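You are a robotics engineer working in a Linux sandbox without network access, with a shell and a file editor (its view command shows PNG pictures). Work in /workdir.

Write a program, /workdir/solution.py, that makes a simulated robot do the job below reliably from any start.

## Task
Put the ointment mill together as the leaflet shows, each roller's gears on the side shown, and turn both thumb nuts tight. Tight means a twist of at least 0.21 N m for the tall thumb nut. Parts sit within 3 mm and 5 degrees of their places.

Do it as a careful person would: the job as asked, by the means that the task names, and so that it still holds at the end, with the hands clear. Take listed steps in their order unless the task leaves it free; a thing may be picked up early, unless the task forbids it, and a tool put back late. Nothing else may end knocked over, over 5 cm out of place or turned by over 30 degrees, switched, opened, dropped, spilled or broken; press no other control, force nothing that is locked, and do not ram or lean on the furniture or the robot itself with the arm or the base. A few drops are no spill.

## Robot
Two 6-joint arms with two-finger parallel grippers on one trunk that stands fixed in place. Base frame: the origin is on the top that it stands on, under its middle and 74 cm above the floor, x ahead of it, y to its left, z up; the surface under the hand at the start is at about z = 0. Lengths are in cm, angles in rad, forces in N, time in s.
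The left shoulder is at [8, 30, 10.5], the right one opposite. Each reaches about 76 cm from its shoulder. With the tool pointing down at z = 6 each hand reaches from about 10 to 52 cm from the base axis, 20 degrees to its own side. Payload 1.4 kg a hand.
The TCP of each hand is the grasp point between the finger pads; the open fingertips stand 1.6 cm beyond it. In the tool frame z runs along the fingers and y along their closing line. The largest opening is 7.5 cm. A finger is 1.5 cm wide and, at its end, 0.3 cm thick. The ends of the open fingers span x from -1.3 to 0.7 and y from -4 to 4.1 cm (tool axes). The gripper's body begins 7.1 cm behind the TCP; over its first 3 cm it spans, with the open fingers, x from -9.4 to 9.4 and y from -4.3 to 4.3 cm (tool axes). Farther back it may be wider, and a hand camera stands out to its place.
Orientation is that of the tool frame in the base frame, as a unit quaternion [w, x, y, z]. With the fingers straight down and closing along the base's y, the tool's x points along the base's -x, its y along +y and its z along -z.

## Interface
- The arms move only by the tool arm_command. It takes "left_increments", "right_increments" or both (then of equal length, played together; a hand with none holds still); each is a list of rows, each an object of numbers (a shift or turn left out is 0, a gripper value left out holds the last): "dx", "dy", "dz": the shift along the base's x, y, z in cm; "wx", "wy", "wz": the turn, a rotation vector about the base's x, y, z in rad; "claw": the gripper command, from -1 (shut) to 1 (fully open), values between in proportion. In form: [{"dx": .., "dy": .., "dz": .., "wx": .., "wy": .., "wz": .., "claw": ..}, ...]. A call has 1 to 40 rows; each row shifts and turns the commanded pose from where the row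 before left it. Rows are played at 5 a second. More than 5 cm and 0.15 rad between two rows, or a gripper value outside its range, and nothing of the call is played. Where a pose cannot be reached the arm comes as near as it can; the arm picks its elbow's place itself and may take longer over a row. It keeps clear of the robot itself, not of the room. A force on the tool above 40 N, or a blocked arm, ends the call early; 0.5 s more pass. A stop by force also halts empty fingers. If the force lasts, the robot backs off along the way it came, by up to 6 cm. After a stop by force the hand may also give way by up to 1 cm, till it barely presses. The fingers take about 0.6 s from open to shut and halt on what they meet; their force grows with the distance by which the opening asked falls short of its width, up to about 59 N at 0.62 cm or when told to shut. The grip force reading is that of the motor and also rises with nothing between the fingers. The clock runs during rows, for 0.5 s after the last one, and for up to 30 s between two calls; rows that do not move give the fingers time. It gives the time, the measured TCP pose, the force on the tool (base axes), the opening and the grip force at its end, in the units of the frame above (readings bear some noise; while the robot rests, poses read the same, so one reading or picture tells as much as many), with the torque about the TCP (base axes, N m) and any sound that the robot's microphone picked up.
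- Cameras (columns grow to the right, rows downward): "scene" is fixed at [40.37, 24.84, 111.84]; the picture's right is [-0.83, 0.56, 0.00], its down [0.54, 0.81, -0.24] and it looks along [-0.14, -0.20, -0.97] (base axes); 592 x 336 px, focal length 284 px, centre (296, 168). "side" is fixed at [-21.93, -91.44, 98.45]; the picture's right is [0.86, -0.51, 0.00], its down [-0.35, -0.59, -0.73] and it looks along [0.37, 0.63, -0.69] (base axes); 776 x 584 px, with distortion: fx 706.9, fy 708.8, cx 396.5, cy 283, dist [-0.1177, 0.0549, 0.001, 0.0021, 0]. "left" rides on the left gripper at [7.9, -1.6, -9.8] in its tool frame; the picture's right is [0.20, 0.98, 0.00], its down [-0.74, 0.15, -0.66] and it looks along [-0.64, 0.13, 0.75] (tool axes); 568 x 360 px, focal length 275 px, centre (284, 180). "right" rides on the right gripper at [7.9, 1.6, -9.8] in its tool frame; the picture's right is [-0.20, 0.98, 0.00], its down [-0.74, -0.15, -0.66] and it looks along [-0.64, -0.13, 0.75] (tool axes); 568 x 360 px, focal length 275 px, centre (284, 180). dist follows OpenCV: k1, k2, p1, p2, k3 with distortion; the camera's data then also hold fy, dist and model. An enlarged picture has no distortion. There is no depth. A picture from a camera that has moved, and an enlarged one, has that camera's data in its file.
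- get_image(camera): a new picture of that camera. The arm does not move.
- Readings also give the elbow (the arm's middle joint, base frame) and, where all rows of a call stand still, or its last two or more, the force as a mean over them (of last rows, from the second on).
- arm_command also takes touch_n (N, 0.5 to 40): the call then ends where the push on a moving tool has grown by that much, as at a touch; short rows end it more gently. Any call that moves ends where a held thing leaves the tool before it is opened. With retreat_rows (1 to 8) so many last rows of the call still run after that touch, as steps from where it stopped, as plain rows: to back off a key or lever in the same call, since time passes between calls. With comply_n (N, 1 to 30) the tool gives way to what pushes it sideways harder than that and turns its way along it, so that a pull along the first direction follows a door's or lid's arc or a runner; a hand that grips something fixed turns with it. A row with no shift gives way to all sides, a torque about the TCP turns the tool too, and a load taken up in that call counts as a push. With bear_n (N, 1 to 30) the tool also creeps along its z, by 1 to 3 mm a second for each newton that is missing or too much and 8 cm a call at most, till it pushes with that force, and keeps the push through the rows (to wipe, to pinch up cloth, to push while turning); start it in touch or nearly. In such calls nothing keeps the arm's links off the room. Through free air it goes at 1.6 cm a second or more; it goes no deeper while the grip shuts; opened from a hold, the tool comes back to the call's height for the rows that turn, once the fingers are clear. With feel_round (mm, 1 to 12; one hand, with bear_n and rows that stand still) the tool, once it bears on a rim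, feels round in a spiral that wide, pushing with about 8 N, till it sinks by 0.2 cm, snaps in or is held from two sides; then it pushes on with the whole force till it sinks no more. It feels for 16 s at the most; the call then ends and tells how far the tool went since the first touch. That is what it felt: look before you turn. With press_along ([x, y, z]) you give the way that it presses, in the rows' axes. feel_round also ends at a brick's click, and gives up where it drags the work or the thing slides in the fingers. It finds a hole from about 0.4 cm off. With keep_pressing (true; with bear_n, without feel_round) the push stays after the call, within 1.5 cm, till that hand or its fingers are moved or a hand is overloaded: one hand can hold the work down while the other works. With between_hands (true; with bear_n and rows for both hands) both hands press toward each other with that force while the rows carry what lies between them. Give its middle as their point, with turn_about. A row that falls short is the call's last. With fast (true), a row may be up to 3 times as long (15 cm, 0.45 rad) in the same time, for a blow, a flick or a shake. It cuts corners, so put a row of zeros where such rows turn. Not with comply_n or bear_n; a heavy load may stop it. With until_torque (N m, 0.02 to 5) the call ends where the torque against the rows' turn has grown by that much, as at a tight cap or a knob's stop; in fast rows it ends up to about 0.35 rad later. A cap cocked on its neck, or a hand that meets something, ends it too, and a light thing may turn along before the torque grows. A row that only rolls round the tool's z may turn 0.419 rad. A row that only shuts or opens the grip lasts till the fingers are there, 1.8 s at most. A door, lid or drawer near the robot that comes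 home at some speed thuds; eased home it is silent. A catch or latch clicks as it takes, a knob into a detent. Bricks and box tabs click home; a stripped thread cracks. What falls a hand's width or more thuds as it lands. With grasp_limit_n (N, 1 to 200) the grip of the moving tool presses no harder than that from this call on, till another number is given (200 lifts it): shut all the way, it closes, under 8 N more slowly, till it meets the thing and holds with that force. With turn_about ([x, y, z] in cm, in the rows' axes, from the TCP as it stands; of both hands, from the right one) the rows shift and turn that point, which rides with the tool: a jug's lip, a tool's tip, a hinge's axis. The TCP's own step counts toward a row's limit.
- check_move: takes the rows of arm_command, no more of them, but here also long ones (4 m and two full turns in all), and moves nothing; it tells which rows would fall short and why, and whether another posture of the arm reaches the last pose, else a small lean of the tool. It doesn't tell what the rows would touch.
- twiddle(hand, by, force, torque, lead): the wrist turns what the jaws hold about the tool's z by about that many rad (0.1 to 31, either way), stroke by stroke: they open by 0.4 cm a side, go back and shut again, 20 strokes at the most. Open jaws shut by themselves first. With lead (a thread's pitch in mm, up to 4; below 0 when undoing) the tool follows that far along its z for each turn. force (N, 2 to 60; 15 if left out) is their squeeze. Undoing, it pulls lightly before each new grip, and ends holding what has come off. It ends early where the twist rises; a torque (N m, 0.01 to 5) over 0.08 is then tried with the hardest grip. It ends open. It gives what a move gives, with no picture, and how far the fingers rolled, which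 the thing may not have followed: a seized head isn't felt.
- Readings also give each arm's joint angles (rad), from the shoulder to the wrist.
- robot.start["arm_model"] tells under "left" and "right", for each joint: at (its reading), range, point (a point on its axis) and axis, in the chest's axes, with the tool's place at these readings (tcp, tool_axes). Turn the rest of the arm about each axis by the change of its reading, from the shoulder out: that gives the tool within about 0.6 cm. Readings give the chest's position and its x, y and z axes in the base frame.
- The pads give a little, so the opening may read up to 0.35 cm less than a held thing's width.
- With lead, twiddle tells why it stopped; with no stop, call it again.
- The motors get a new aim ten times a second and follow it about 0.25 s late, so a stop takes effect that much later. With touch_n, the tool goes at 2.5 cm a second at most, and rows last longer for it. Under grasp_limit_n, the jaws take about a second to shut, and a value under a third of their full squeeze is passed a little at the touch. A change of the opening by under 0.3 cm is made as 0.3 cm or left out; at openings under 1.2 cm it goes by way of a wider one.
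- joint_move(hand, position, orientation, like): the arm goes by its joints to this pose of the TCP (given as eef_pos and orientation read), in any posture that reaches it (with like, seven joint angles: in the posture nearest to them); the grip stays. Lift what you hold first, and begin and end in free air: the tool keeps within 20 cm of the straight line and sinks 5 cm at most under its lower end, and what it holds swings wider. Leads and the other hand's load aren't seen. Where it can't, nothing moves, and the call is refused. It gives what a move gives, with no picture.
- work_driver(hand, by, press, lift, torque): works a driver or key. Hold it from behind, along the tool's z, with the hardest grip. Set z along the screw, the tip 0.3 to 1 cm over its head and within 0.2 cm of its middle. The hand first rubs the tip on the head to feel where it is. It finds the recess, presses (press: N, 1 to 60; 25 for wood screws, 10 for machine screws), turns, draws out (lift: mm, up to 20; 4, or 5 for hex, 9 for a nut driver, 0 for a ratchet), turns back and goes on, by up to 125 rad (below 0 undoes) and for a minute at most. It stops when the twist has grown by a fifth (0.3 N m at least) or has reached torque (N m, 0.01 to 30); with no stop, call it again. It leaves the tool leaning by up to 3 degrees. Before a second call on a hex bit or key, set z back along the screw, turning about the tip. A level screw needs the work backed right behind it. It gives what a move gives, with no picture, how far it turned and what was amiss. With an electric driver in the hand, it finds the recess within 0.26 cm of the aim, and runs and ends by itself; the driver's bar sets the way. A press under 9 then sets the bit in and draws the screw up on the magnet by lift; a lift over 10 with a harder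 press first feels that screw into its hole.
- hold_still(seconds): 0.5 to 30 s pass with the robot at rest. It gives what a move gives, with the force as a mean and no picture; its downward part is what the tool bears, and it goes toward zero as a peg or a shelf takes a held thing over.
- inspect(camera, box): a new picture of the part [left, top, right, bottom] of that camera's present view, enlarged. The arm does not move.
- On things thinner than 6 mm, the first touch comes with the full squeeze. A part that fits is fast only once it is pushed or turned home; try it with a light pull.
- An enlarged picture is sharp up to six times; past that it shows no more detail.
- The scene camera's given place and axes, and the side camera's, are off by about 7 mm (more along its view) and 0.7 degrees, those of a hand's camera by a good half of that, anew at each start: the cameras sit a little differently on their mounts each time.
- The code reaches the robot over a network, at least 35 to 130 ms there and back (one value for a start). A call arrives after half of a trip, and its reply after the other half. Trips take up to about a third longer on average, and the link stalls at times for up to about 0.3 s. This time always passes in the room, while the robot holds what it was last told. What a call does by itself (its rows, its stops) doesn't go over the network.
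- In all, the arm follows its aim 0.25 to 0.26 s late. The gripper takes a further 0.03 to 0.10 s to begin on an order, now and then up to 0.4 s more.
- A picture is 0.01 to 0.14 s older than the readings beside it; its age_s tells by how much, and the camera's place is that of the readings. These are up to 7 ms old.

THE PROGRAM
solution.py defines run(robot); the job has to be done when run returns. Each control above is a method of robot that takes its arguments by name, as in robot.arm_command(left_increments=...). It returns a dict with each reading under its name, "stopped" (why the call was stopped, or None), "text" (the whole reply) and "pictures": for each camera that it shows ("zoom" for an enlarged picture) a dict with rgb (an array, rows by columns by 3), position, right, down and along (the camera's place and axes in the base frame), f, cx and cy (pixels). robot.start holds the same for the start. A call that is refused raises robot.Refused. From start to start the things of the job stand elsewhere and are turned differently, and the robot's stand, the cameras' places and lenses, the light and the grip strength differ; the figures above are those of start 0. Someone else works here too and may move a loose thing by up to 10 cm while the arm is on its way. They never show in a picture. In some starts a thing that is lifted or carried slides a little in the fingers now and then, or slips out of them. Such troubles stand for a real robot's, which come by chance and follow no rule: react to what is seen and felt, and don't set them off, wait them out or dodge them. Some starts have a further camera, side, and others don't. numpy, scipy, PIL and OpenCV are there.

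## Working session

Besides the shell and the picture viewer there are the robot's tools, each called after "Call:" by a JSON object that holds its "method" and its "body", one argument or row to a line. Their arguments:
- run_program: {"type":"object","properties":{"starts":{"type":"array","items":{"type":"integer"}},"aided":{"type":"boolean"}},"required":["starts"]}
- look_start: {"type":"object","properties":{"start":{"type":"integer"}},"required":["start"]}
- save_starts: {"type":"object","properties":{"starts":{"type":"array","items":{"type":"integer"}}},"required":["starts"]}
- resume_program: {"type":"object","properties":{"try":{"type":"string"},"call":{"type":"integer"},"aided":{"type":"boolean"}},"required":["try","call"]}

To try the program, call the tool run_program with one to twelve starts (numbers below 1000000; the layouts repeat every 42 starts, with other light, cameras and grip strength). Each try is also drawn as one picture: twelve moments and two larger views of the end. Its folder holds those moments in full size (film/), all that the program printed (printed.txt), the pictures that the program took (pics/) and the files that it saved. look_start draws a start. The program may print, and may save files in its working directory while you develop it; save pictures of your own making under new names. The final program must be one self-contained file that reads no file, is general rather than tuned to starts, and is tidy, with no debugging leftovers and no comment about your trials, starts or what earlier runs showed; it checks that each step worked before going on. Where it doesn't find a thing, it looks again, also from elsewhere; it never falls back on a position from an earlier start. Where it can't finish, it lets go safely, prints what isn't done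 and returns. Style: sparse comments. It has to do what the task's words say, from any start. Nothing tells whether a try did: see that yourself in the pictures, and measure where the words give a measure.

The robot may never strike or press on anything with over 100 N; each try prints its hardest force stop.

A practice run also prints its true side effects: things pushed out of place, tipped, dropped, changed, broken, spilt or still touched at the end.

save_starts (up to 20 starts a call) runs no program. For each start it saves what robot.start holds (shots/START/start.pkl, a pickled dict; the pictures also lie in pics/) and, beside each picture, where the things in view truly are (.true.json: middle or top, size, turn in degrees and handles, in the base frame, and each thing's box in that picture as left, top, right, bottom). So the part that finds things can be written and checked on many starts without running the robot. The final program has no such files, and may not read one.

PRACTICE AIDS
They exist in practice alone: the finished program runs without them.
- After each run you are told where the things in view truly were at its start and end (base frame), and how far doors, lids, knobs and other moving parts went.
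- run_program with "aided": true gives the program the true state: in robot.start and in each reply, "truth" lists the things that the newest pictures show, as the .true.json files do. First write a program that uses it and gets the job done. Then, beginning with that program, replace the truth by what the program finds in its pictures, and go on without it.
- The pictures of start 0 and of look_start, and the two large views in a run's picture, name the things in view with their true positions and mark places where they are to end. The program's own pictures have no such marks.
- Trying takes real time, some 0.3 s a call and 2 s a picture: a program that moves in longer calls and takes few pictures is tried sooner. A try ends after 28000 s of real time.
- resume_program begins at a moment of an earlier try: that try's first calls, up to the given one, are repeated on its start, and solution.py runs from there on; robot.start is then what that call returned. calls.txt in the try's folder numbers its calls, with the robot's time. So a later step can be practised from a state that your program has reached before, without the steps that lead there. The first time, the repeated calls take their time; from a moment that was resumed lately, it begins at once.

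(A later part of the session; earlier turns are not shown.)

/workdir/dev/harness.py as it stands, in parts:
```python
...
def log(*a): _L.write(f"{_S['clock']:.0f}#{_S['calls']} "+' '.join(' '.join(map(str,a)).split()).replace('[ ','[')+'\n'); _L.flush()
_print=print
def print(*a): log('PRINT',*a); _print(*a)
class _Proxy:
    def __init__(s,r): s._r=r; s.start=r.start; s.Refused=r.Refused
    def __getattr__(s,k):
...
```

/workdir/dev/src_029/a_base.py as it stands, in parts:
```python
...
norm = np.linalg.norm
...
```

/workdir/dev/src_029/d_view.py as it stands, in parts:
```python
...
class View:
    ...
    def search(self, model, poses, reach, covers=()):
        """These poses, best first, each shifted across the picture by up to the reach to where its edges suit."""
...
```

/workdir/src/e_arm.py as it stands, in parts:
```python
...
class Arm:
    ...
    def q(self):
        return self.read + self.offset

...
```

```bash
cd /workdir; cat src/d_view.py
```

```text
# ---------------------------------------------------------------- pictures

Match = collections.namedtuple("Match", "T share count")


def camera_pose(picture):
    U, _, V = np.linalg.svd(np.array([picture[axis] for axis in ("right", "down", "along")]).T)
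    return pose(U @ V, picture["position"])


def grown(mask, pixels):
    kernel = cv2.getStructuringElement(cv2.MORPH_ELLIPSE, (2 * pixels + 1,) * 2)
    return cv2.dilate(mask.astype(np.uint8), kernel) > 0


class View:
    """A picture with its pinhole camera. `covers` are the (model, pose, growth) of all that may stand in the way."""

    def __init__(self, rgb, camera, f, centre):
        self.rgb, self.camera, self.f, self.centre = np.ascontiguousarray(rgb), camera, f, np.array(centre)
        self.size = np.array(rgb.shape[1::-1])
        self.seen, self.fingers = np.ones(rgb.shape[:2], bool), np.zeros(rgb.shape[:2], bool)
        self.table_colour = None

    @property
    def eye(self):
        return self.camera[:3, 3]

    def project(self, P):
        P = apply(inv(self.camera), P)
        return np.clip(P[..., :2] / np.maximum(P[..., 2:], 0.01) * self.f + self.centre, -2e4, 2e4)

    def ground(self, uv, z=0.0):
        """Where the rays of these pixels reach the height z."""
        ray = np.insert((uv - self.centre) / self.f, 2, 1, axis=-1) @ self.camera[:3, :3].T
        return self.eye + ray * (z - self.eye[2]) / np.minimum(ray[..., 2:], -0.05)

    def at(self, image, uv):
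        u, v = np.moveaxis(np.clip(uv, 0, self.size - 1).astype(int), -1, 0)
        return image[v, u]

    def shows(self, P, covers=()):
        uv = self.project(P)
        shown = ((uv > 3) & (uv < self.size - 3)).all(1) & self.at(self.seen, uv)
        for model, T, growth in covers:
            back = inv(T)
            shown[shown] = ~model.hides(apply(back, self.eye), apply(back, P[shown]), growth)
        return shown

    def silhouette(self, model, T, corner=(0, 0), size=None, scale=1.0):
        image = np.zeros((self.size if size is None else size)[::-1], np.uint8)
        for solid in model.solids:
            uv = (self.project(apply(T, solid.corners)) - corner) * scale - 0.5
            cv2.fillConvexPoly(image, cv2.convexHull(np.int32(uv * 8)), 1, shift=3)
        return image > 0

    def colours(self):
        """Masks of the colours, told by how they differ from the table's."""
        smooth = cv2.GaussianBlur(self.rgb.astype(np.float32), (0, 0), 1.2)
        r, g, b = np.moveaxis(np.log((smooth + 6) / np.float32(self.table_colour + 6)), -1, 0)
        u, v, dark = r - g, b - g, r + g + b < -1.8
        bare = (np.hypot(u, v) < 0.075) & ~dark
        pale = (np.hypot(u - 0.13, v - 0.09) < 0.12) & ~bare
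        return dict(bare=bare, pale=pale, black=grown(~grown(~(pale & dark), 2), 5) & dark, blue=(v - u > 0.13) & (v > 0.12),
                    yellow=(v < -0.25) & (u > 0.12), red=(u > 0.43) & (v > -0.25), green=u < -0.2)

    def image(self):
        """The picture in units of its own grain."""
        image = cv2.GaussianBlur(np.sqrt(self.rgb + np.float32(10)), (0, 0), 0.7)
        steps = norm(image[::4, 2::4] - image[::4, :-2:4], axis=2)[self.seen[::4, 2::4]]
        return image / max(float(np.percentile(steps, 40)), 0.06)

    def slopes(self):
        """The direction of the edges at each pixel, as a complex number of twice the angle."""
        smooth = cv2.GaussianBlur(self.image, (0, 0), 2.2)
        gx, gy = cv2.Sobel(smooth, -1, 1, 0), cv2.Sobel(smooth, -1, 0, 1)
        xx, xy, yy = (gx * gx).sum(2), (gx * gy).sum(2), (gy * gy).sum(2)
        return (xx - yy + 2j * xy) / (xx + yy + 30)

    def mute(self, kind, covers):
        """Keeps searches off the edges that the covers account for, and off those far from the kind's colour."""
        uv = np.int32(np.vstack([self.edges(model, T, covers)[1] for model, T, _ in covers]))
        known = np.zeros_like(self.seen)
        known[uv[:, 1], uv[:, 0]] = True
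        self.slopes *= ~grown(known, 3) & ~grown(self.fingers, 5) & (grown(self.colours[kind.colour], 6) | (kind not in (BAR, NUT)))

    def edges(self, model, T, covers=(), every=1):
        """The model's visible edge points, their pixels and their normals in the picture."""
        P, t = model.outline(apply(inv(T), self.eye), every)
        shown = self.shows(apply(T, P), covers)
        P, ahead = apply(T, P[shown]), apply(T, (P + 0.01 * t)[shown])
        uv = self.project(P)
        return P, uv, unit(self.project(ahead) - uv)[:, ::-1] * (1, -1)

    def steps(self, uv, normals, reach):
        """Offsets and weights of the steps in colour along the normals."""
        s = np.arange(-reach - 2, reach + 3)
        lines = uv[:, None] + s[:, None] * normals[:, None] - 0.5
        profile = sum(cv2.remap(self.image, np.float32(lines + k * normals[:, None, ::-1] * (1, -1)), None, cv2.INTER_LINEAR,
                                borderMode=cv2.BORDER_REPLICATE) for k in (-2, 0, 2)) / 3
        rise = norm(profile[:, 2:] - profile[:, :-2], axis=2)
        a, b, c = rise[:, :-2], rise[:, 1:-1], rise[:, 2:]
        offsets = s[2:-2] + np.clip(0.5 * (a - c) / np.minimum(a - 2 * b + c, -1e-6), -0.5, 0.5)
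        return offsets, ((b >= a) & (b > c)) * np.clip(1 - 1.3 / np.maximum(b, 1), 0, 1)

    def fit(self, model, prior, spread, covers=(), start=None, pivot=None, reaches=(10, 7, 4, 3, 3)):
        """Lays the model's edges on the picture's. The prior is off by about `spread`, in the pivot's axes.

        Gives the pose, the share of the visible edge points that were found, and their count."""
        pivot = shift(*apply(prior, model.middle)) if pivot is None else pivot
        T, share = prior if start is None else start, 0.0
        stiffness = np.diag(np.array(spread) ** -2.0)
        for reach in reaches:
            P, uv, normals = self.edges(model, T, covers)
            if len(P) < 12:
                return Match(T, 0.0, len(P))
            offsets, strengths = self.steps(uv, normals, reach)
            moved = T @ inv(prior) @ pivot
            C = apply(inv(self.camera), P)
            slope = np.c_[normals, -(normals * C[:, :2]).sum(1) / C[:, 2]] * self.f / C[:, 2:] @ (inv(self.camera) @ moved)[:3, :3]
            J, d, pull = np.c_[slope, np.cross(apply(inv(moved), P), slope)], np.zeros(6), stiffness @ gap(moved, pivot)
            for width in reach * np.array([0.5, 0.4, 0.3, 0.3]):
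                near = strengths * np.exp(-0.5 * ((offsets - (J @ d)[:, None]) / width) ** 2)
                best = near.argmax(1)[:, None]
                weights = near.max(1) / (2 * width) ** 2 * min(1, 200 / len(P))
                d = np.linalg.solve(J.T * weights @ J + stiffness,
                                    J.T * weights @ np.take_along_axis(offsets, best, 1)[:, 0] + pull)
            T = moved @ nudge(d) @ inv(moved) @ T
            share = (np.exp(-0.5 * (offsets - (J @ d)[:, None]) ** 2) * np.minimum(strengths / 0.6, 1)).max(1).sum() / (len(P) + 4)
        return Match(T, share, len(P))

    def best_fit(self, model, prior, spread, covers, starts, pivot=None, rounds=5, scatter=0.3, kind=None):
        """The best fit from these starts, and from others strewn round the best so far. With a kind, its colour counts."""
        pivot = shift(*apply(prior, model.middle)) if pivot is None else pivot
        if kind:
            field = np.where(self.colours[kind.colour], 1.0, -1.0) * ~self.fingers
            field /= self.silhouette(kind.painted, prior).sum() + 2000

        def merit(found):
            colour = field[self.silhouette(kind.painted, found.T)].sum() if kind else 0
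            return found.share + colour - 0.01 * ((gap(pivot, found.T @ inv(prior) @ pivot) / spread) ** 2).sum()

        best = max((self.fit(model, prior, spread, covers, start, pivot) for start in starts), key=merit)
        sizes = np.minimum(np.multiply(spread, 0.6), scatter * np.repeat((1, 0.1), 3)) * np.linspace(1.4, 0.4, rounds)[:, None]
        for d in rng.normal(0, sizes):
            start = pivot @ nudge(d) @ inv(pivot) @ best.T
            best = max(best, self.fit(model, prior, spread, covers, start, pivot, (7, 5, 4, 3, 3)), key=merit)
        return best

    def search(self, model, poses, reach, covers=()):
        """These poses, best first, each shifted across the picture by up to the reach to where its edges suit."""
        found = [(-1.0, poses[0])]
        for T in poses:
            P, uv, normals = self.edges(model, T, covers, 1 + len(model.p) // 700)
            if len(P) >= 12:
                per_cm = self.f / apply(inv(self.camera), P)[:, 2].mean()
                span = np.arange(-round(reach * per_cm / 3), round(reach * per_cm / 3) + 1) * 3
                moves = np.stack(np.meshgrid(span, span), -1).reshape(-1, 2)
                scores = (self.at(self.slopes, uv + moves[:, None]) @ (normals @ (1, -1j)) ** 2).real / len(P)
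                move = self.camera[:3, :2] @ moves[scores.argmax()] / per_cm
                found.append((scores.max(), shift(*move) @ T))
        return [T for _, T in sorted(found, key=lambda pair: -pair[0])][:len(poses)]

    def slide(self, model, poses, reach, covers):
        """The best two of a search, brought back along the line of sight to the level on which they stood."""
        guesses = np.array(self.search(model, poses, reach, covers)[:2])
        there = apply(guesses, model.middle)
        heights = there[:, 2] - lowest(model, guesses) + lowest(model, poses[0])
        return shift(*(self.ground(self.project(there), heights[:, None]) - there).T) @ guesses

    def seek(self, kind, T, reach, covers):
        """The best fit of a thing that stands as at T, or about the reach aside."""
        model, spread = kind.model, (reach, reach, np.clip(0.27 * reach, 0.4, 0.8), 0.012, 0.012, 0.2)
        turned = about(apply(T, model.middle), rz(np.linspace(-0.06, 0.06, 7) * reach)) @ T
        guesses = np.vstack([self.slide(model, shift(z=level * reach) @ turned, reach, covers) for level in (0, -0.3, 0.3)])
        rough = self.best_fit(model, T, spread, covers, [T, *guesses], rounds=30, scatter=0.9, kind=kind).T
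        return self.best_fit(model, T, spread, covers, rough @ shift(np.array([0, -4.2, 4.2])), rounds=10, kind=kind)

    def recognise(self, kind, T, reach, covers):
        """Like seek, but the thing may also stand the other way round or have tipped over."""
        def evidence(match):
            return (match.share - 0.4) * match.count + 0.5 * (self.paint(kind, match.T, covers) - 0.4).sum() * (kind in ROLLERS)

        found = self.seek(kind, T, reach, covers)
        if kind in (BAR, CHUTE, *ROLLERS):
            found = max(found, self.seek(kind, T @ rz(PI), reach, covers), key=evidence)
        if len(kind.rests) > 1 and lowest(kind.model, T) < 1.5:
            turned = shift(*apply(T, kind.model.middle)[:2], lowest(kind.model, T)) @ rz(ALL_ROUND)
            ways = [turned @ shift(*-apply(rest, kind.model.middle)[:2]) @ rest for rest in kind.rests]
            rivals = [self.seek(kind, self.slide(kind.model, poses, reach, covers)[0], reach, covers) for poses in ways]
            found = max(found, *rivals, key=lambda match: match.share + 0.08 * (match is found))
        if kind is BAR:
            return found._replace(T=max(found.T @ rz(HALVES), key=lambda way: self.hole(way, covers) + 0.001 * way[:, 0] @ T[:, 0]))
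        return found

    def paint(self, kind, T, covers=()):
        """For points strewn over the thing's visible painted side: whether they have its colour."""
        P = apply(T, kind.painted.surface)
        return self.at(self.colours[kind.colour], self.project(P[self.shows(P, [*covers, (kind.model, T, 0)])]))

    def painted(self, kind, T, covers=()):
        return np.r_[self.paint(kind, T, covers), [0.6] * 5].mean()

    def hole(self, T, covers=()):
        """How plainly a bar at T shows its hole: below 0 where there is none, 0 where that cannot be seen."""
        line = apply(T, np.linspace((0.9, 0, 3.6), (3.3, 0, 3.6), 17))
        if unit(self.eye - line[8]) @ T[:3, 2] < 0.3 or not self.shows(line[5:12], covers).all():
            return 0.0
        red = self.at(self.rgb[..., 0], self.project(line[self.shows(line, covers)])) + 5.0
        return np.log(np.median(red) / red.min()) - 0.12


class Plan(View):
    """Pictures from one place, laid out on the table's plane."""
    CELL, FLAT = 0.13, (2, 2, 0.01, 0.002, 0.002, 0.2)

    def __init__(self, eye):
        size = np.int32(np.array([156, 78]) / self.CELL)
        super().__init__(np.zeros((*size[::-1], 3), np.uint8), shift(*eye) @ rz(-PI / 2) @ rx(PI), eye[2] / self.CELL,
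                         (np.array([78, 76]) - eye[1::-1]) / self.CELL)
        self.seen[:] = False

    def shade(self, parts, margin):
        return grown(np.any([self.seen & False] + [self.silhouette(model, T) for model, T, *_ in parts], axis=0), margin)

    def paste(self, view, wanted):
        corners = view.size * np.float32([(0.3, 0.3), (0.7, 0.3), (0.7, 0.7), (0.3, 0.7)])
        H = cv2.getPerspectiveTransform(np.float32(corners - 0.5), np.float32(self.project(view.ground(corners)) - 0.5))
        size = tuple(self.size.tolist())
        inside = wanted & (cv2.warpPerspective(np.uint8(view.seen) * 255, H, size) == 255)
        self.rgb[inside] = cv2.warpPerspective(view.rgb, H, size)[inside]
        self.seen |= inside
        for stale in ("colours", "image", "slopes", "table"):
            vars(self).pop(stale, None)

    def table(self):
        """The table's top, with all that stands on it."""
        _, labels, stats, _ = cv2.connectedComponentsWithStats(np.uint8(~grown(~(self.colours["bare"] & self.seen), 3)))
        large = np.r_[False, stats[1:, cv2.CC_STAT_AREA] > 3000]
        points = cv2.findNonZero(np.uint8(large[labels]))
        top = np.zeros(self.seen.shape, np.uint8)
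        return top > 0 if points is None else cv2.fillConvexPoly(top, cv2.convexHull(points), 1) > 0

    def guesses(self, kind, taken):
        """Poses, best first, at which the thing's silhouette suits a patch of its colour."""
        free = self.seen & self.table & ~taken
        patches = np.uint8(self.colours[kind.colour] & free)
        _, labels, stats, centres = cv2.connectedComponentsWithStats(cv2.morphologyEx(patches, cv2.MORPH_OPEN, np.ones((3, 3))))
        layers = [(kind.painted, self.colours[kind.colour])] + [(kind.model, ~self.colours["bare"])] * (kind.painted is not kind.model)
        fields = [np.where(mask, np.float32(1), np.float32(-1)) * free for _, mask in layers]
        scale, found = min(1.0, 3.5 / kind.model.radius), []
        half = np.full(2, int(kind.model.radius * 1.5 / self.CELL * scale))
        for rest, label in itertools.product(kind.rests, range(1, len(stats))):
            area, middle = stats[label, cv2.CC_STAT_AREA] * scale ** 2, apply(rest, kind.model.middle)
            place = self.ground(centres[label], middle[2])
            poses = shift(*place) @ rz(np.linspace(-0.3, 0.3, 13) if kind is LEAFLET else ALL_ROUND) @ shift(*-middle) @ rest
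            corner = centres[label] - half / scale
            if area < 0.25 * self.silhouette(kind.painted, poses[0], corner, 2 * half, scale).sum():
                continue
            M = np.c_[np.eye(2) * scale, 2 * half - centres[label] * scale]
            windows = [cv2.warpAffine(field, M, tuple((4 * half).tolist())) for field in fields]
            turned = []
            for T in poses:
                shapes = [np.float32(self.silhouette(model, T, corner, 2 * half, scale)) for model, _ in layers]
                suits = sum(cv2.matchTemplate(w, s, cv2.TM_CCORR) / (s.sum() + 1) for w, s in zip(windows, shapes)) / len(layers)
                _, score, _, spot = cv2.minMaxLoc(suits)
                there = self.ground(centres[label] + (spot - half) / scale, middle[2])
                score -= 0.5 * max(0, 1 - shapes[0].sum() / area) + 0.1 * (rest[2, 2] < 0.9)
                turned.append((score, shift(*there - place) @ T))
            scores = np.array([score for score, _ in turned])
            peaks = np.flatnonzero(scores >= np.max([np.roll(scores, k) for k in range(-3, 4)], axis=0))
            found += [turned[i] for i in sorted(peaks, key=lambda i: -scores[i])[:4]]
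        return sorted(found, key=lambda guess: -guess[0])

    def refit(self, model, T, reach, covers):
        turned = about(apply(T, model.middle), rz(np.linspace(-0.12, 0.12, 7) * reach ** 0.5)) @ T
        return self.best_fit(model, T, self.FLAT, covers, self.search(model, turned, reach, covers)[:3] + [T])

    def find(self, kind, taken, covers, least):
        """The pose of a thing of this kind that lies on the table, or None."""
        def merit(entry):
            suits, found = entry
            return suits + found.share + 0.3 * (kind in ROLLERS and found.share > 0.55)

        guesses = [(suits, T) for suits, T in self.guesses(kind, taken) if 6 < T[0, 3] < 68 or kind is LEAFLET]
        rough = sorted(((suits, self.fit(kind.model, T, self.FLAT, covers)) for suits, T in guesses[:12]), key=merit)
        rough = [entry for entry in rough[:-3] if entry[1].T[2, 2] > 0.9 and len(kind.rests) > 1][-1:] + rough[-3:]
        fine = [(suits, self.refit(kind.model, found.T, 1, covers)) for suits, found in rough if suits + found.share > 0.75]
        fine = [entry for entry in fine if merit(entry) > least and (entry[1].share > 0.4 or kind is LEAFLET)]
        if fine:
            T = max(fine, key=merit)[1].T
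            return max(T @ rz(HALVES), key=self.hole) if kind is BAR else T
```

```bash
cd /workdir; cat > dev/a13.py <<'E'
import re,glob,sys,numpy as np,collections
cnt=collections.defaultdict(list)
for r in sys.argv[1:]:
  for f in sorted(glob.glob(f'runs/{r}_*/log.txt')):
    L=open(f).read().splitlines()
    for i,l in enumerate(L):
        if ' load [' in l and i>2:
            a,b=[re.search(r'fit v(\d+) (.*) q(\d+) n(\d+) p(\d+) \[(.*?)\] \[(.*?)\]',x) for x in L[i-2:i]]
            if not(a and b) or a[2]!=b[2]: continue
            qa,na,qb,nb=int(a[3]),int(a[4]),int(b[3]),int(b[4]); cnt[a[2]].append(na)
            d=np.linalg.norm(np.array(b[6].split(),float)); w=np.linalg.norm(np.array(b[7].split(),float))
            if qb>max(qa+7,45) and nb>max(.7*na,35) and (d>0.8 or w>150):
                m=re.search(r'mine-true (\[.*?\])',l)
                print(f[5:8],f.split('start')[1][:3],l.split('#')[0],a[2][:8],'st',qa,na,a[5],'sl',qb,nb,b[5],'d%.1f w%d'%(d,w),m and m[1])
for k,v in cnt.items(): print(k,len(v),np.percentile(v,[0,1,5,50]).round())
E
python3 dev/a13.py 024 025 027 029 033
```

```text
024 86/ 243 drip pan st 35 38 9 sl 79 39 11 d0.8 w235 [0. 0.3 -0.5]
024 88/ 482 bearing  st 47 62 64 sl 80 63 57 d0.8 w14 [-2.2 0.3 -0. ]
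024 89/ 266 drip pan st 40 68 97 sl 51 103 98 d1.0 w33 [-0.1 -1.2 0.1]
027 147 1413 bearing  st 50 96 48 sl 83 101 55 d0.8 w9 [0. 0.1 -0.1]
027 148 699 bearing  st 51 90 61 sl 79 78 61 d0.9 w17 [0.4 0.1 -0.2]
027 155 304 drip pan st 47 51 97 sl 63 40 97 d0.9 w32 [0. 0.9 -0.1]
029 199 1615 chute st 35 248 86 sl 86 245 94 d1.0 w6 [-0.4 -0.2 -0.6]
029 202 2158 chute st 28 248 82 sl 77 249 96 d0.9 w69 [0. 0. 0.]
029 203 1572 chute st 43 257 80 sl 84 250 88 d1.0 w21 [0.2 0.1 -0. ]
033 148 333 drip pan st 54 96 88 sl 67 93 98 d0.9 w25 [-0.1 0.6 -0. ]
033 148 690 drip pan st 33 138 96 sl 73 119 99 d0.9 w7 [-0. 0.1 0.1]
033 148 772 drip pan st 28 139 81 sl 69 118 99 d2.9 w9 [0.1 -0.2 0.2]
033 153 608 drip pan st 54 121 100 sl 70 118 100 d1.1 w5 [-0.1 -0.1 0.1]
033 153 852 drip pan st 47 109 94 sl 63 89 99 d1.2 w25 [-0.3 -0.9 0.4]
033 153 956 drip pan st 57 85 98 sl 73 98 100 d1.0 w46 [1. 0.2 0. ]
033 176 457 drip pan st 42 129 94 sl 69 118 100 d1.4 w19 [-0. -0.3 -0.1]
033 176 740 drip pan st 38 148 100 sl 72 123 100 d2.2 w18 [-0.1 0.2 -0. ]
033 180 380 drip pan st 28 141 75 sl 72 101 100 d3.8 w17 [-0.1 -0.1 0.2]
033 180 528 drip pan st 39 129 96 sl 68 117 100 d1.1 w13 [0. 0.2 -0. ]
033 201 424 drip pan st 29 142 92 sl 74 128 100 d2.7 w28 [-0.1 -0.1 -0.2]
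033 201 519 drip pan st 30 141 91 sl 76 125 100 d3.2 w33 [-0. -0.3 -0.1]
033 202 312 drip pan st 37 134 89 sl 70 117 100 d1.9 w12 [-0. -0.3 -0.2]
033 202 338 drip pan st 0 11 67 sl 47 40 67 d4.4 w683 [-0. 0.1 4.2]
033 207 1076 drip pan st 26 139 98 sl 68 132 100 d1.4 w181 [-0.1 0.1 0.2]
033 209 394 drip pan st 20 141 75 sl 71 114 100 d3.6 w11 [0.2 0.2 0.2]
033 209 465 drip pan st 20 142 78 sl 70 121 100 d2.4 w11 [-0. 0.2 -0.2]
drip pan 687 [  0.   2.   7. 104.]
red roller 294 [ 50.  69.  83. 147.]
yellow roller 363 [ 13.  18.  33. 137.]
green roller 376 [ 41.  47.  54. 110.]
bearing bar 744 [24. 38. 39. 96.]
hopper 378 [ 62.  89. 183. 223.]
thumb nut 967 [34. 39. 43. 51.]
chute 348 [130. 142. 181. 232.]
```

```bash
cd /workdir; cat src/a_base.py; cat src/c_parts.py
```

```text
"""Assembles the ointment mill: pan, three rollers, two bars, hopper, two thumb nuts, chute."""
import collections
import contextlib
import functools
import itertools

import cv2
import numpy as np
from scipy.optimize import least_squares
from scipy.sparse.csgraph import dijkstra
from scipy.spatial import ConvexHull
from scipy.spatial.transform import Rotation

cv2.setNumThreads(1)
PI = np.pi
EX, EY, EZ = np.eye(3)
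BOTH = (1, -1)
norm = np.linalg.norm
rng = np.random.default_rng(0)


class Trouble(Exception):
    """A step did not work."""


# ---------------------------------------------------------------- poses (4 x 4, or stacks of them)

def turn(axis, angle):
    i, j = (axis + 1) % 3, (axis + 2) % 3
    T = np.zeros(np.shape(angle) + (4, 4))
    T[..., axis, axis] = T[..., 3, 3] = 1
    T[..., i, i] = T[..., j, j] = np.cos(angle)
    T[..., j, i] = np.sin(angle)
    T[..., i, j] = -T[..., j, i]
    return T


def rx(angle):
    return turn(0, angle)


def ry(angle):
    return turn(1, angle)


def rz(angle):
    return turn(2, angle)


def shift(x=0.0, y=0.0, z=0.0):
    T = np.zeros(np.broadcast(x, y, z).shape + (4, 4)) + np.eye(4)
    T[..., 0, 3], T[..., 1, 3], T[..., 2, 3] = x, y, z
    return T


def pose(R, p=(0, 0, 0)):
    T = shift(*p)
    T[:3, :3] = R
    return T


def inv(T):
    return np.linalg.inv(T)


def apply(T, P):
    P = np.asarray(P, float)
    return P @ T[..., :3, :3].swapaxes(-1, -2) + (T[..., :3, 3] if P.ndim == 1 else T[..., None, :3, 3])


def unit(v):
    v = np.asarray(v, float)
    return v / np.maximum(norm(v, axis=-1, keepdims=True), 1e-12)


def rotvec(T):
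    return Rotation.from_matrix(T[..., :3, :3]).as_rotvec()


def nudge(d):
    """The pose given by a shift d[:3] and a rotation vector d[3:]."""
    return pose(cv2.Rodrigues(np.array(d[3:], float))[0], d[:3])


def gap(A, B):
    """The nudge, in the axes of A, that leads from A to B."""
    D = inv(A) @ B
    return np.concatenate([D[..., :3, 3], rotvec(D)], -1)


def about(point, T):
    return shift(*point) @ T @ shift(*-np.asarray(point))


# ---------------------------------------------------------------- the parts (cm; x, y as in the assembled mill)

SLOTS = (6.7, 2.5, -1.7)
STUD_X, STUD_Y, STUD_TOP = 4.6, 6.25, 14.3
FLOOR, WALL_TOP, AXLE = 3.0, 11.5, 8.5
TIP = 1.5
UPRIGHT = np.eye(4)[None]


def slotted(lo, hi, slots):
    """The spans that the slots leave standing."""
    ends = sorted([lo, hi] + [slot + 0.55 * s for slot in slots for s in BOTH])
    return zip(ends[::2], ends[1::2])


def pin(centre, foot, top, taper, tip):
    return Solid([(*p, z) for radius, z in ((0.28, foot), (0.28, top - taper), (tip, top)) for p in circle(centre, radius, 12)], smooth=True)


def frame_model():
    solids = [box((-10.1, 10.1), (-8.48, 8.48), (0.5, FLOOR), bevel=0.3),
              box((-4.5, -4.1), (-5.55, 5.55), (FLOOR, 3.38)), box((8.6, 9.1), (-5.55, 5.55), (FLOOR, 5.13))]
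    for s in BOTH:
        y, low, top = (5.55 * s, 6.95 * s), AXLE - 0.5, WALL_TOP
        solids += [pin((-7.35, 6.41 * s), FLOOR, 4.52, 0.3, 0.1), pin((STUD_X, STUD_Y * s), top, STUD_TOP + 0.03, 0.13, 0.19),
                   box((-4.1, 9.1), y, (FLOOR, low))]
        solids += [prism([(low, a), (low, b), (top - 0.3, b), (top, b - 0.3), (top, a + 0.3), (top - 0.3, a)],
                         1, *y, bevel=0.06) for a, b in slotted(-4.1, 9.1, SLOTS)]
    return Model(solids)


def rack_model():
    solids = [box((-7, 7), (-12.42, 12.42), (0, 0.3), bevel=0.1)]
    for s in BOTH:
        x = (5.86 * s, 6.66 * s)
        solids += [box(x, (-12.42, 7.28), (0.3, 3.4))]
        solids += [box(x, y, (3.4, 4.48)) for y in slotted(-12.42, 7.28, [T[1, 3] for T in CRADLES])]
    return Model(solids)


def roller_model(*discs):
    end = max(8.28, *(x for _, x, _ in discs))
    return Model([drum((0, 0), 2.08, 0, -5.22, 5.22, bevel=0.25), drum((0, 0), 0.48, 0, -8.28, end)]
                 + [drum((0, 0), radius, 0, a, b, bevel=0.1) for radius, a, b in discs])


def pan_model():
    def ring(inset):
        return [(x * 5.35 + (0.65 - inset) * np.cos(a), y * 4.57 + (0.65 - inset) * np.sin(a))
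                for k, (x, y) in enumerate(((1, 1), (-1, 1), (-1, -1), (1, -1))) for a in (k + np.arange(3) / 2) * PI / 2]
    outer, inner = ring(0), ring(0.2)
    return Model([prism([outer[i - 1], outer[i], inner[i], inner[i - 1]], 2, 0.05, 1.78, bevel=0.13, smooth=True) for i in range(12)]
                 + [prism(ring(0.15), 2, 0.12, 0.3, smooth=True)])


def bar_model():
    legs = [box((x - 0.49, x + 0.49), (-0.69, 0.69), (0, 2.41), bevel=0.06) for x in (-4.2, 0, 4.2)]
    return Model([box((-6.2, 6.2), (-0.71, 0.71), (2.41, 3.6), bevel=0.06)] + legs, rim((2.1, 0), 0.377, 3.6))


def hopper_model():
    solids, holes = [], []
    for s in BOTH:
        solids += [box((1.85 * s, 2.19 * s), (-4.79, 4.79), (0, 3.7)), box((-1.85, 1.85), (4.45 * s, 4.79 * s), (0, 3.7)),
                   box((-1.2, 1.2), (4.79 * s, 7.4 * s), (2.0, 2.4))]
        holes += rim((0, STUD_Y * s), 0.397, 2.4)
    return Model(solids, holes)


def nut_model():
    return Model([drum((0, 0), 0.734, 2, 0, 1.58), drum((0, 0), 1.38, 2, 1.58, 2.89, bevel=0.08)], rim((0, 0), 0.33, 2.89))


def chute_model():
    solids, holes = [prism([(1.63, -2.64), (5.26, 2.92), (5.1, 3.02), (1.47, -2.54)], 1, -4.6, 4.6)], []
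    for s in BOTH:
        solids += [prism([(0, -2.8), (0, 2.2), (6.3, 2.2), (6.56, 1.94), (6.56, -0.11), (3.57, -2.8)], 1, 4.6 * s, 5.2 * s,
                         bevel=0.08), box((-1.4, 0.6), (5.2 * s, 7.4 * s), (0, 0.75), bevel=0.06)]
        holes += rim((-0.4, 6.4 * s), 0.375, 0.75)
    return Model(solids, holes)


def fingers(opening, pieces=4):
    sections = ((1.46, -0.53, 0, 0.27), (-1.19, -2.86, 0.02, 0.75), (-3.7, -5.1, 0.3, 1.78), (-5.6, -9.4, 0.3, 2.5),
                (-7.1, -9.4, 0, 1.5))
    return [Solid([(x, s * (opening / 2 + y), z) for z, back, *faces in sections[i:i + 2] for x in (back, 0.58) for y in faces])
            for s in BOTH for i in range(pieces)]


@functools.lru_cache(None)
def hand_model(side, opening):
    """The whole hand, and the part of it that its own camera sees."""
    seen = fingers(opening) + [box((-9.6, 0.7), (-4.3, 4.3), (-9.6, -7.1))]
    rod = [(x, y + a, z + b) for x, y, z in ((-1.5, 0, -12.3), (8, -1.7 * side, -11)) for a, b in circle((0, 0), 0.5, 4)]
    return Model(seen + [prism(circle((-4.4, 0), 3, 8), 2, -17, -9.6), Solid(rod),
                         box((7.4, 9.7), (-0.5 * side, -2.9 * side), (-11.7, -9.3))]), Model(seen)


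def grips_at(points, across, pitches, bite, ways=(0, PI)):
    """Tool poses that come from `across`'s z and close along its y, with the finger ends `bite` past each point."""
    return [shift(*point) @ across @ rz(way) @ ry(PI + pitch) @ shift(z=bite - TIP)
            for point in points for way in ways for pitch in np.radians(pitches)]


def lowest(model, T):
    return (T[..., 2, :3] @ model.corners.T).min(-1) + T[..., 2, 3]


def grounded(model, poses):
    return shift(z=-np.minimum(lowest(model, poses), 0)) @ poses


class Kind:
    """A sort of thing: its shape and colour, its symmetries (turns), how it may come to lie (rests),
    how it may be set down (lays) and how it may be held."""

    def __init__(self, name, model, colour, turns=UPRIGHT, rests=UPRIGHT, lays=None, grips=(), width=0.0, slack=2.0, weight=0.3,
                 painted=None):
        self.name, self.model, self.colour, self.slack, self.weight = name, model, colour, slack, weight
        self.turns, self.grips, self.painted = turns, np.array(grips), Model(painted) if painted else model
        self.rests, self.lays = grounded(model, rests), grounded(model, rests if lays is None else lays)
        self.widths = np.broadcast_to(width, 3)

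    def width(self, grip):
        """How wide it is between the fingers."""
        return self.widths[abs(grip[:3, 1]).argmax()]


def roller(colour, slope, *discs):
    model = roller_model(*discs)
    return Kind(colour + " roller", model, colour, rx(ALL_ROUND), ry([-slope]), width=4.15, slack=1.7, weight=4.6,
                painted=model.solids[2:], grips=grips_at([(0, 0, 0)], rz(0), range(-50, 11, 5), 0.6))


HALVES, ALL_ROUND, PITCHES = np.array([0, PI]), np.arange(48) * PI / 24, range(-50, 21, 10)
CRADLES = [shift(0, y, 3.9) for y in (-9.95, -2.45, 5.05)]
FRAME = Kind("frame", frame_model(), "blue")
LEAFLET = Kind("leaflet", Model([prism([(0, -9.65), (0, 9.65), (26.5, 4.6)], 1, -21, 21)]), "pale")
RACK = Kind("rack", rack_model(), "pale")
FULL_RACK = Kind("rack", Model(RACK.model.solids + [drum(T[1:3, 3], 2.08, 0, -5.22, 5.22, bevel=0.25) for T in CRADLES]), "pale")
RACK_BAY = Model([box((-7, 7), (-12.42, 7.28), (0, 4.48))])
RED = roller("red", 0.032, (2.62, -8.16, -7.24), (3.17, 8.87, 10.09))
YELLOW = roller("yellow", 0.043, (1.63, -8.16, -7.24), (2.62, 7.24, 8.16))
GREEN = roller("green", 0.0, (1.63, 7.24, 8.16))
ROLLERS = (RED, YELLOW, GREEN)
PAN = Kind("drip pan", pan_model(), "pale", rz(HALVES), width=0.33, slack=1.4, weight=0.8,
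           painted=[box((-5.95, 5.95), (-5.15, 5.15), (1.6, 1.75))],
           grips=grips_at([(-5.92, y, 1.2) for y in (-2.6, -1.3, 0, 1.3, 2.6)], rz(PI / 2), PITCHES, 0.5)
           + grips_at([(0, 5.14, 1.2)], rz(0), PITCHES, 0.5))
BAR = Kind("bearing bar", bar_model(), "yellow", rests=rx(np.arange(4) * PI / 2), width=(0, 1.4, 3.6), weight=2.2,
           grips=grips_at([(x, 0, 3.1) for x in (0, -4.2, 4.2)], rz(0), PITCHES, 0.35)
           + [grip for side, z in ((1, 1.8), (2, 1.1), (3, 1.8))
              for grip in grips_at([(x, 0, z) for x in (-4.2, 4.2)], rx(side * PI / 2), PITCHES, 0.2)])
HOPPER = Kind("hopper", hopper_model(), "pale", rz(HALVES), width=4.4, grips=grips_at([(0, 0, 2.4)], rz(PI / 2), PITCHES, 1.0))
NUT_LEAN = 1.21
NUT = Kind("thumb nut", nut_model(), "black", rz(ALL_ROUND), ry([0, NUT_LEAN, PI / 2, PI]), ry([0, NUT_LEAN, -NUT_LEAN, 1.9, -1.9]),
           grips_at([(0, 0, 2.35)], rz(0), range(-110, 111, 10), 0.5, [0]) + grips_at([(0, 0, 2)], rz(0), range(120, 241, 10), 0.4, [0]),
           width=2.75, slack=2.4)
CHUTE = Kind("chute", chute_model(), "pale", width=0.6, slack=1.8,
             grips=grips_at([(0.2, 4.9 * s, 5.3) for s in BOTH], rz(0), PITCHES, 0.6))
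LOOSE = (*ROLLERS, PAN, CHUTE, HOPPER, BAR, BAR, NUT, NUT)
```

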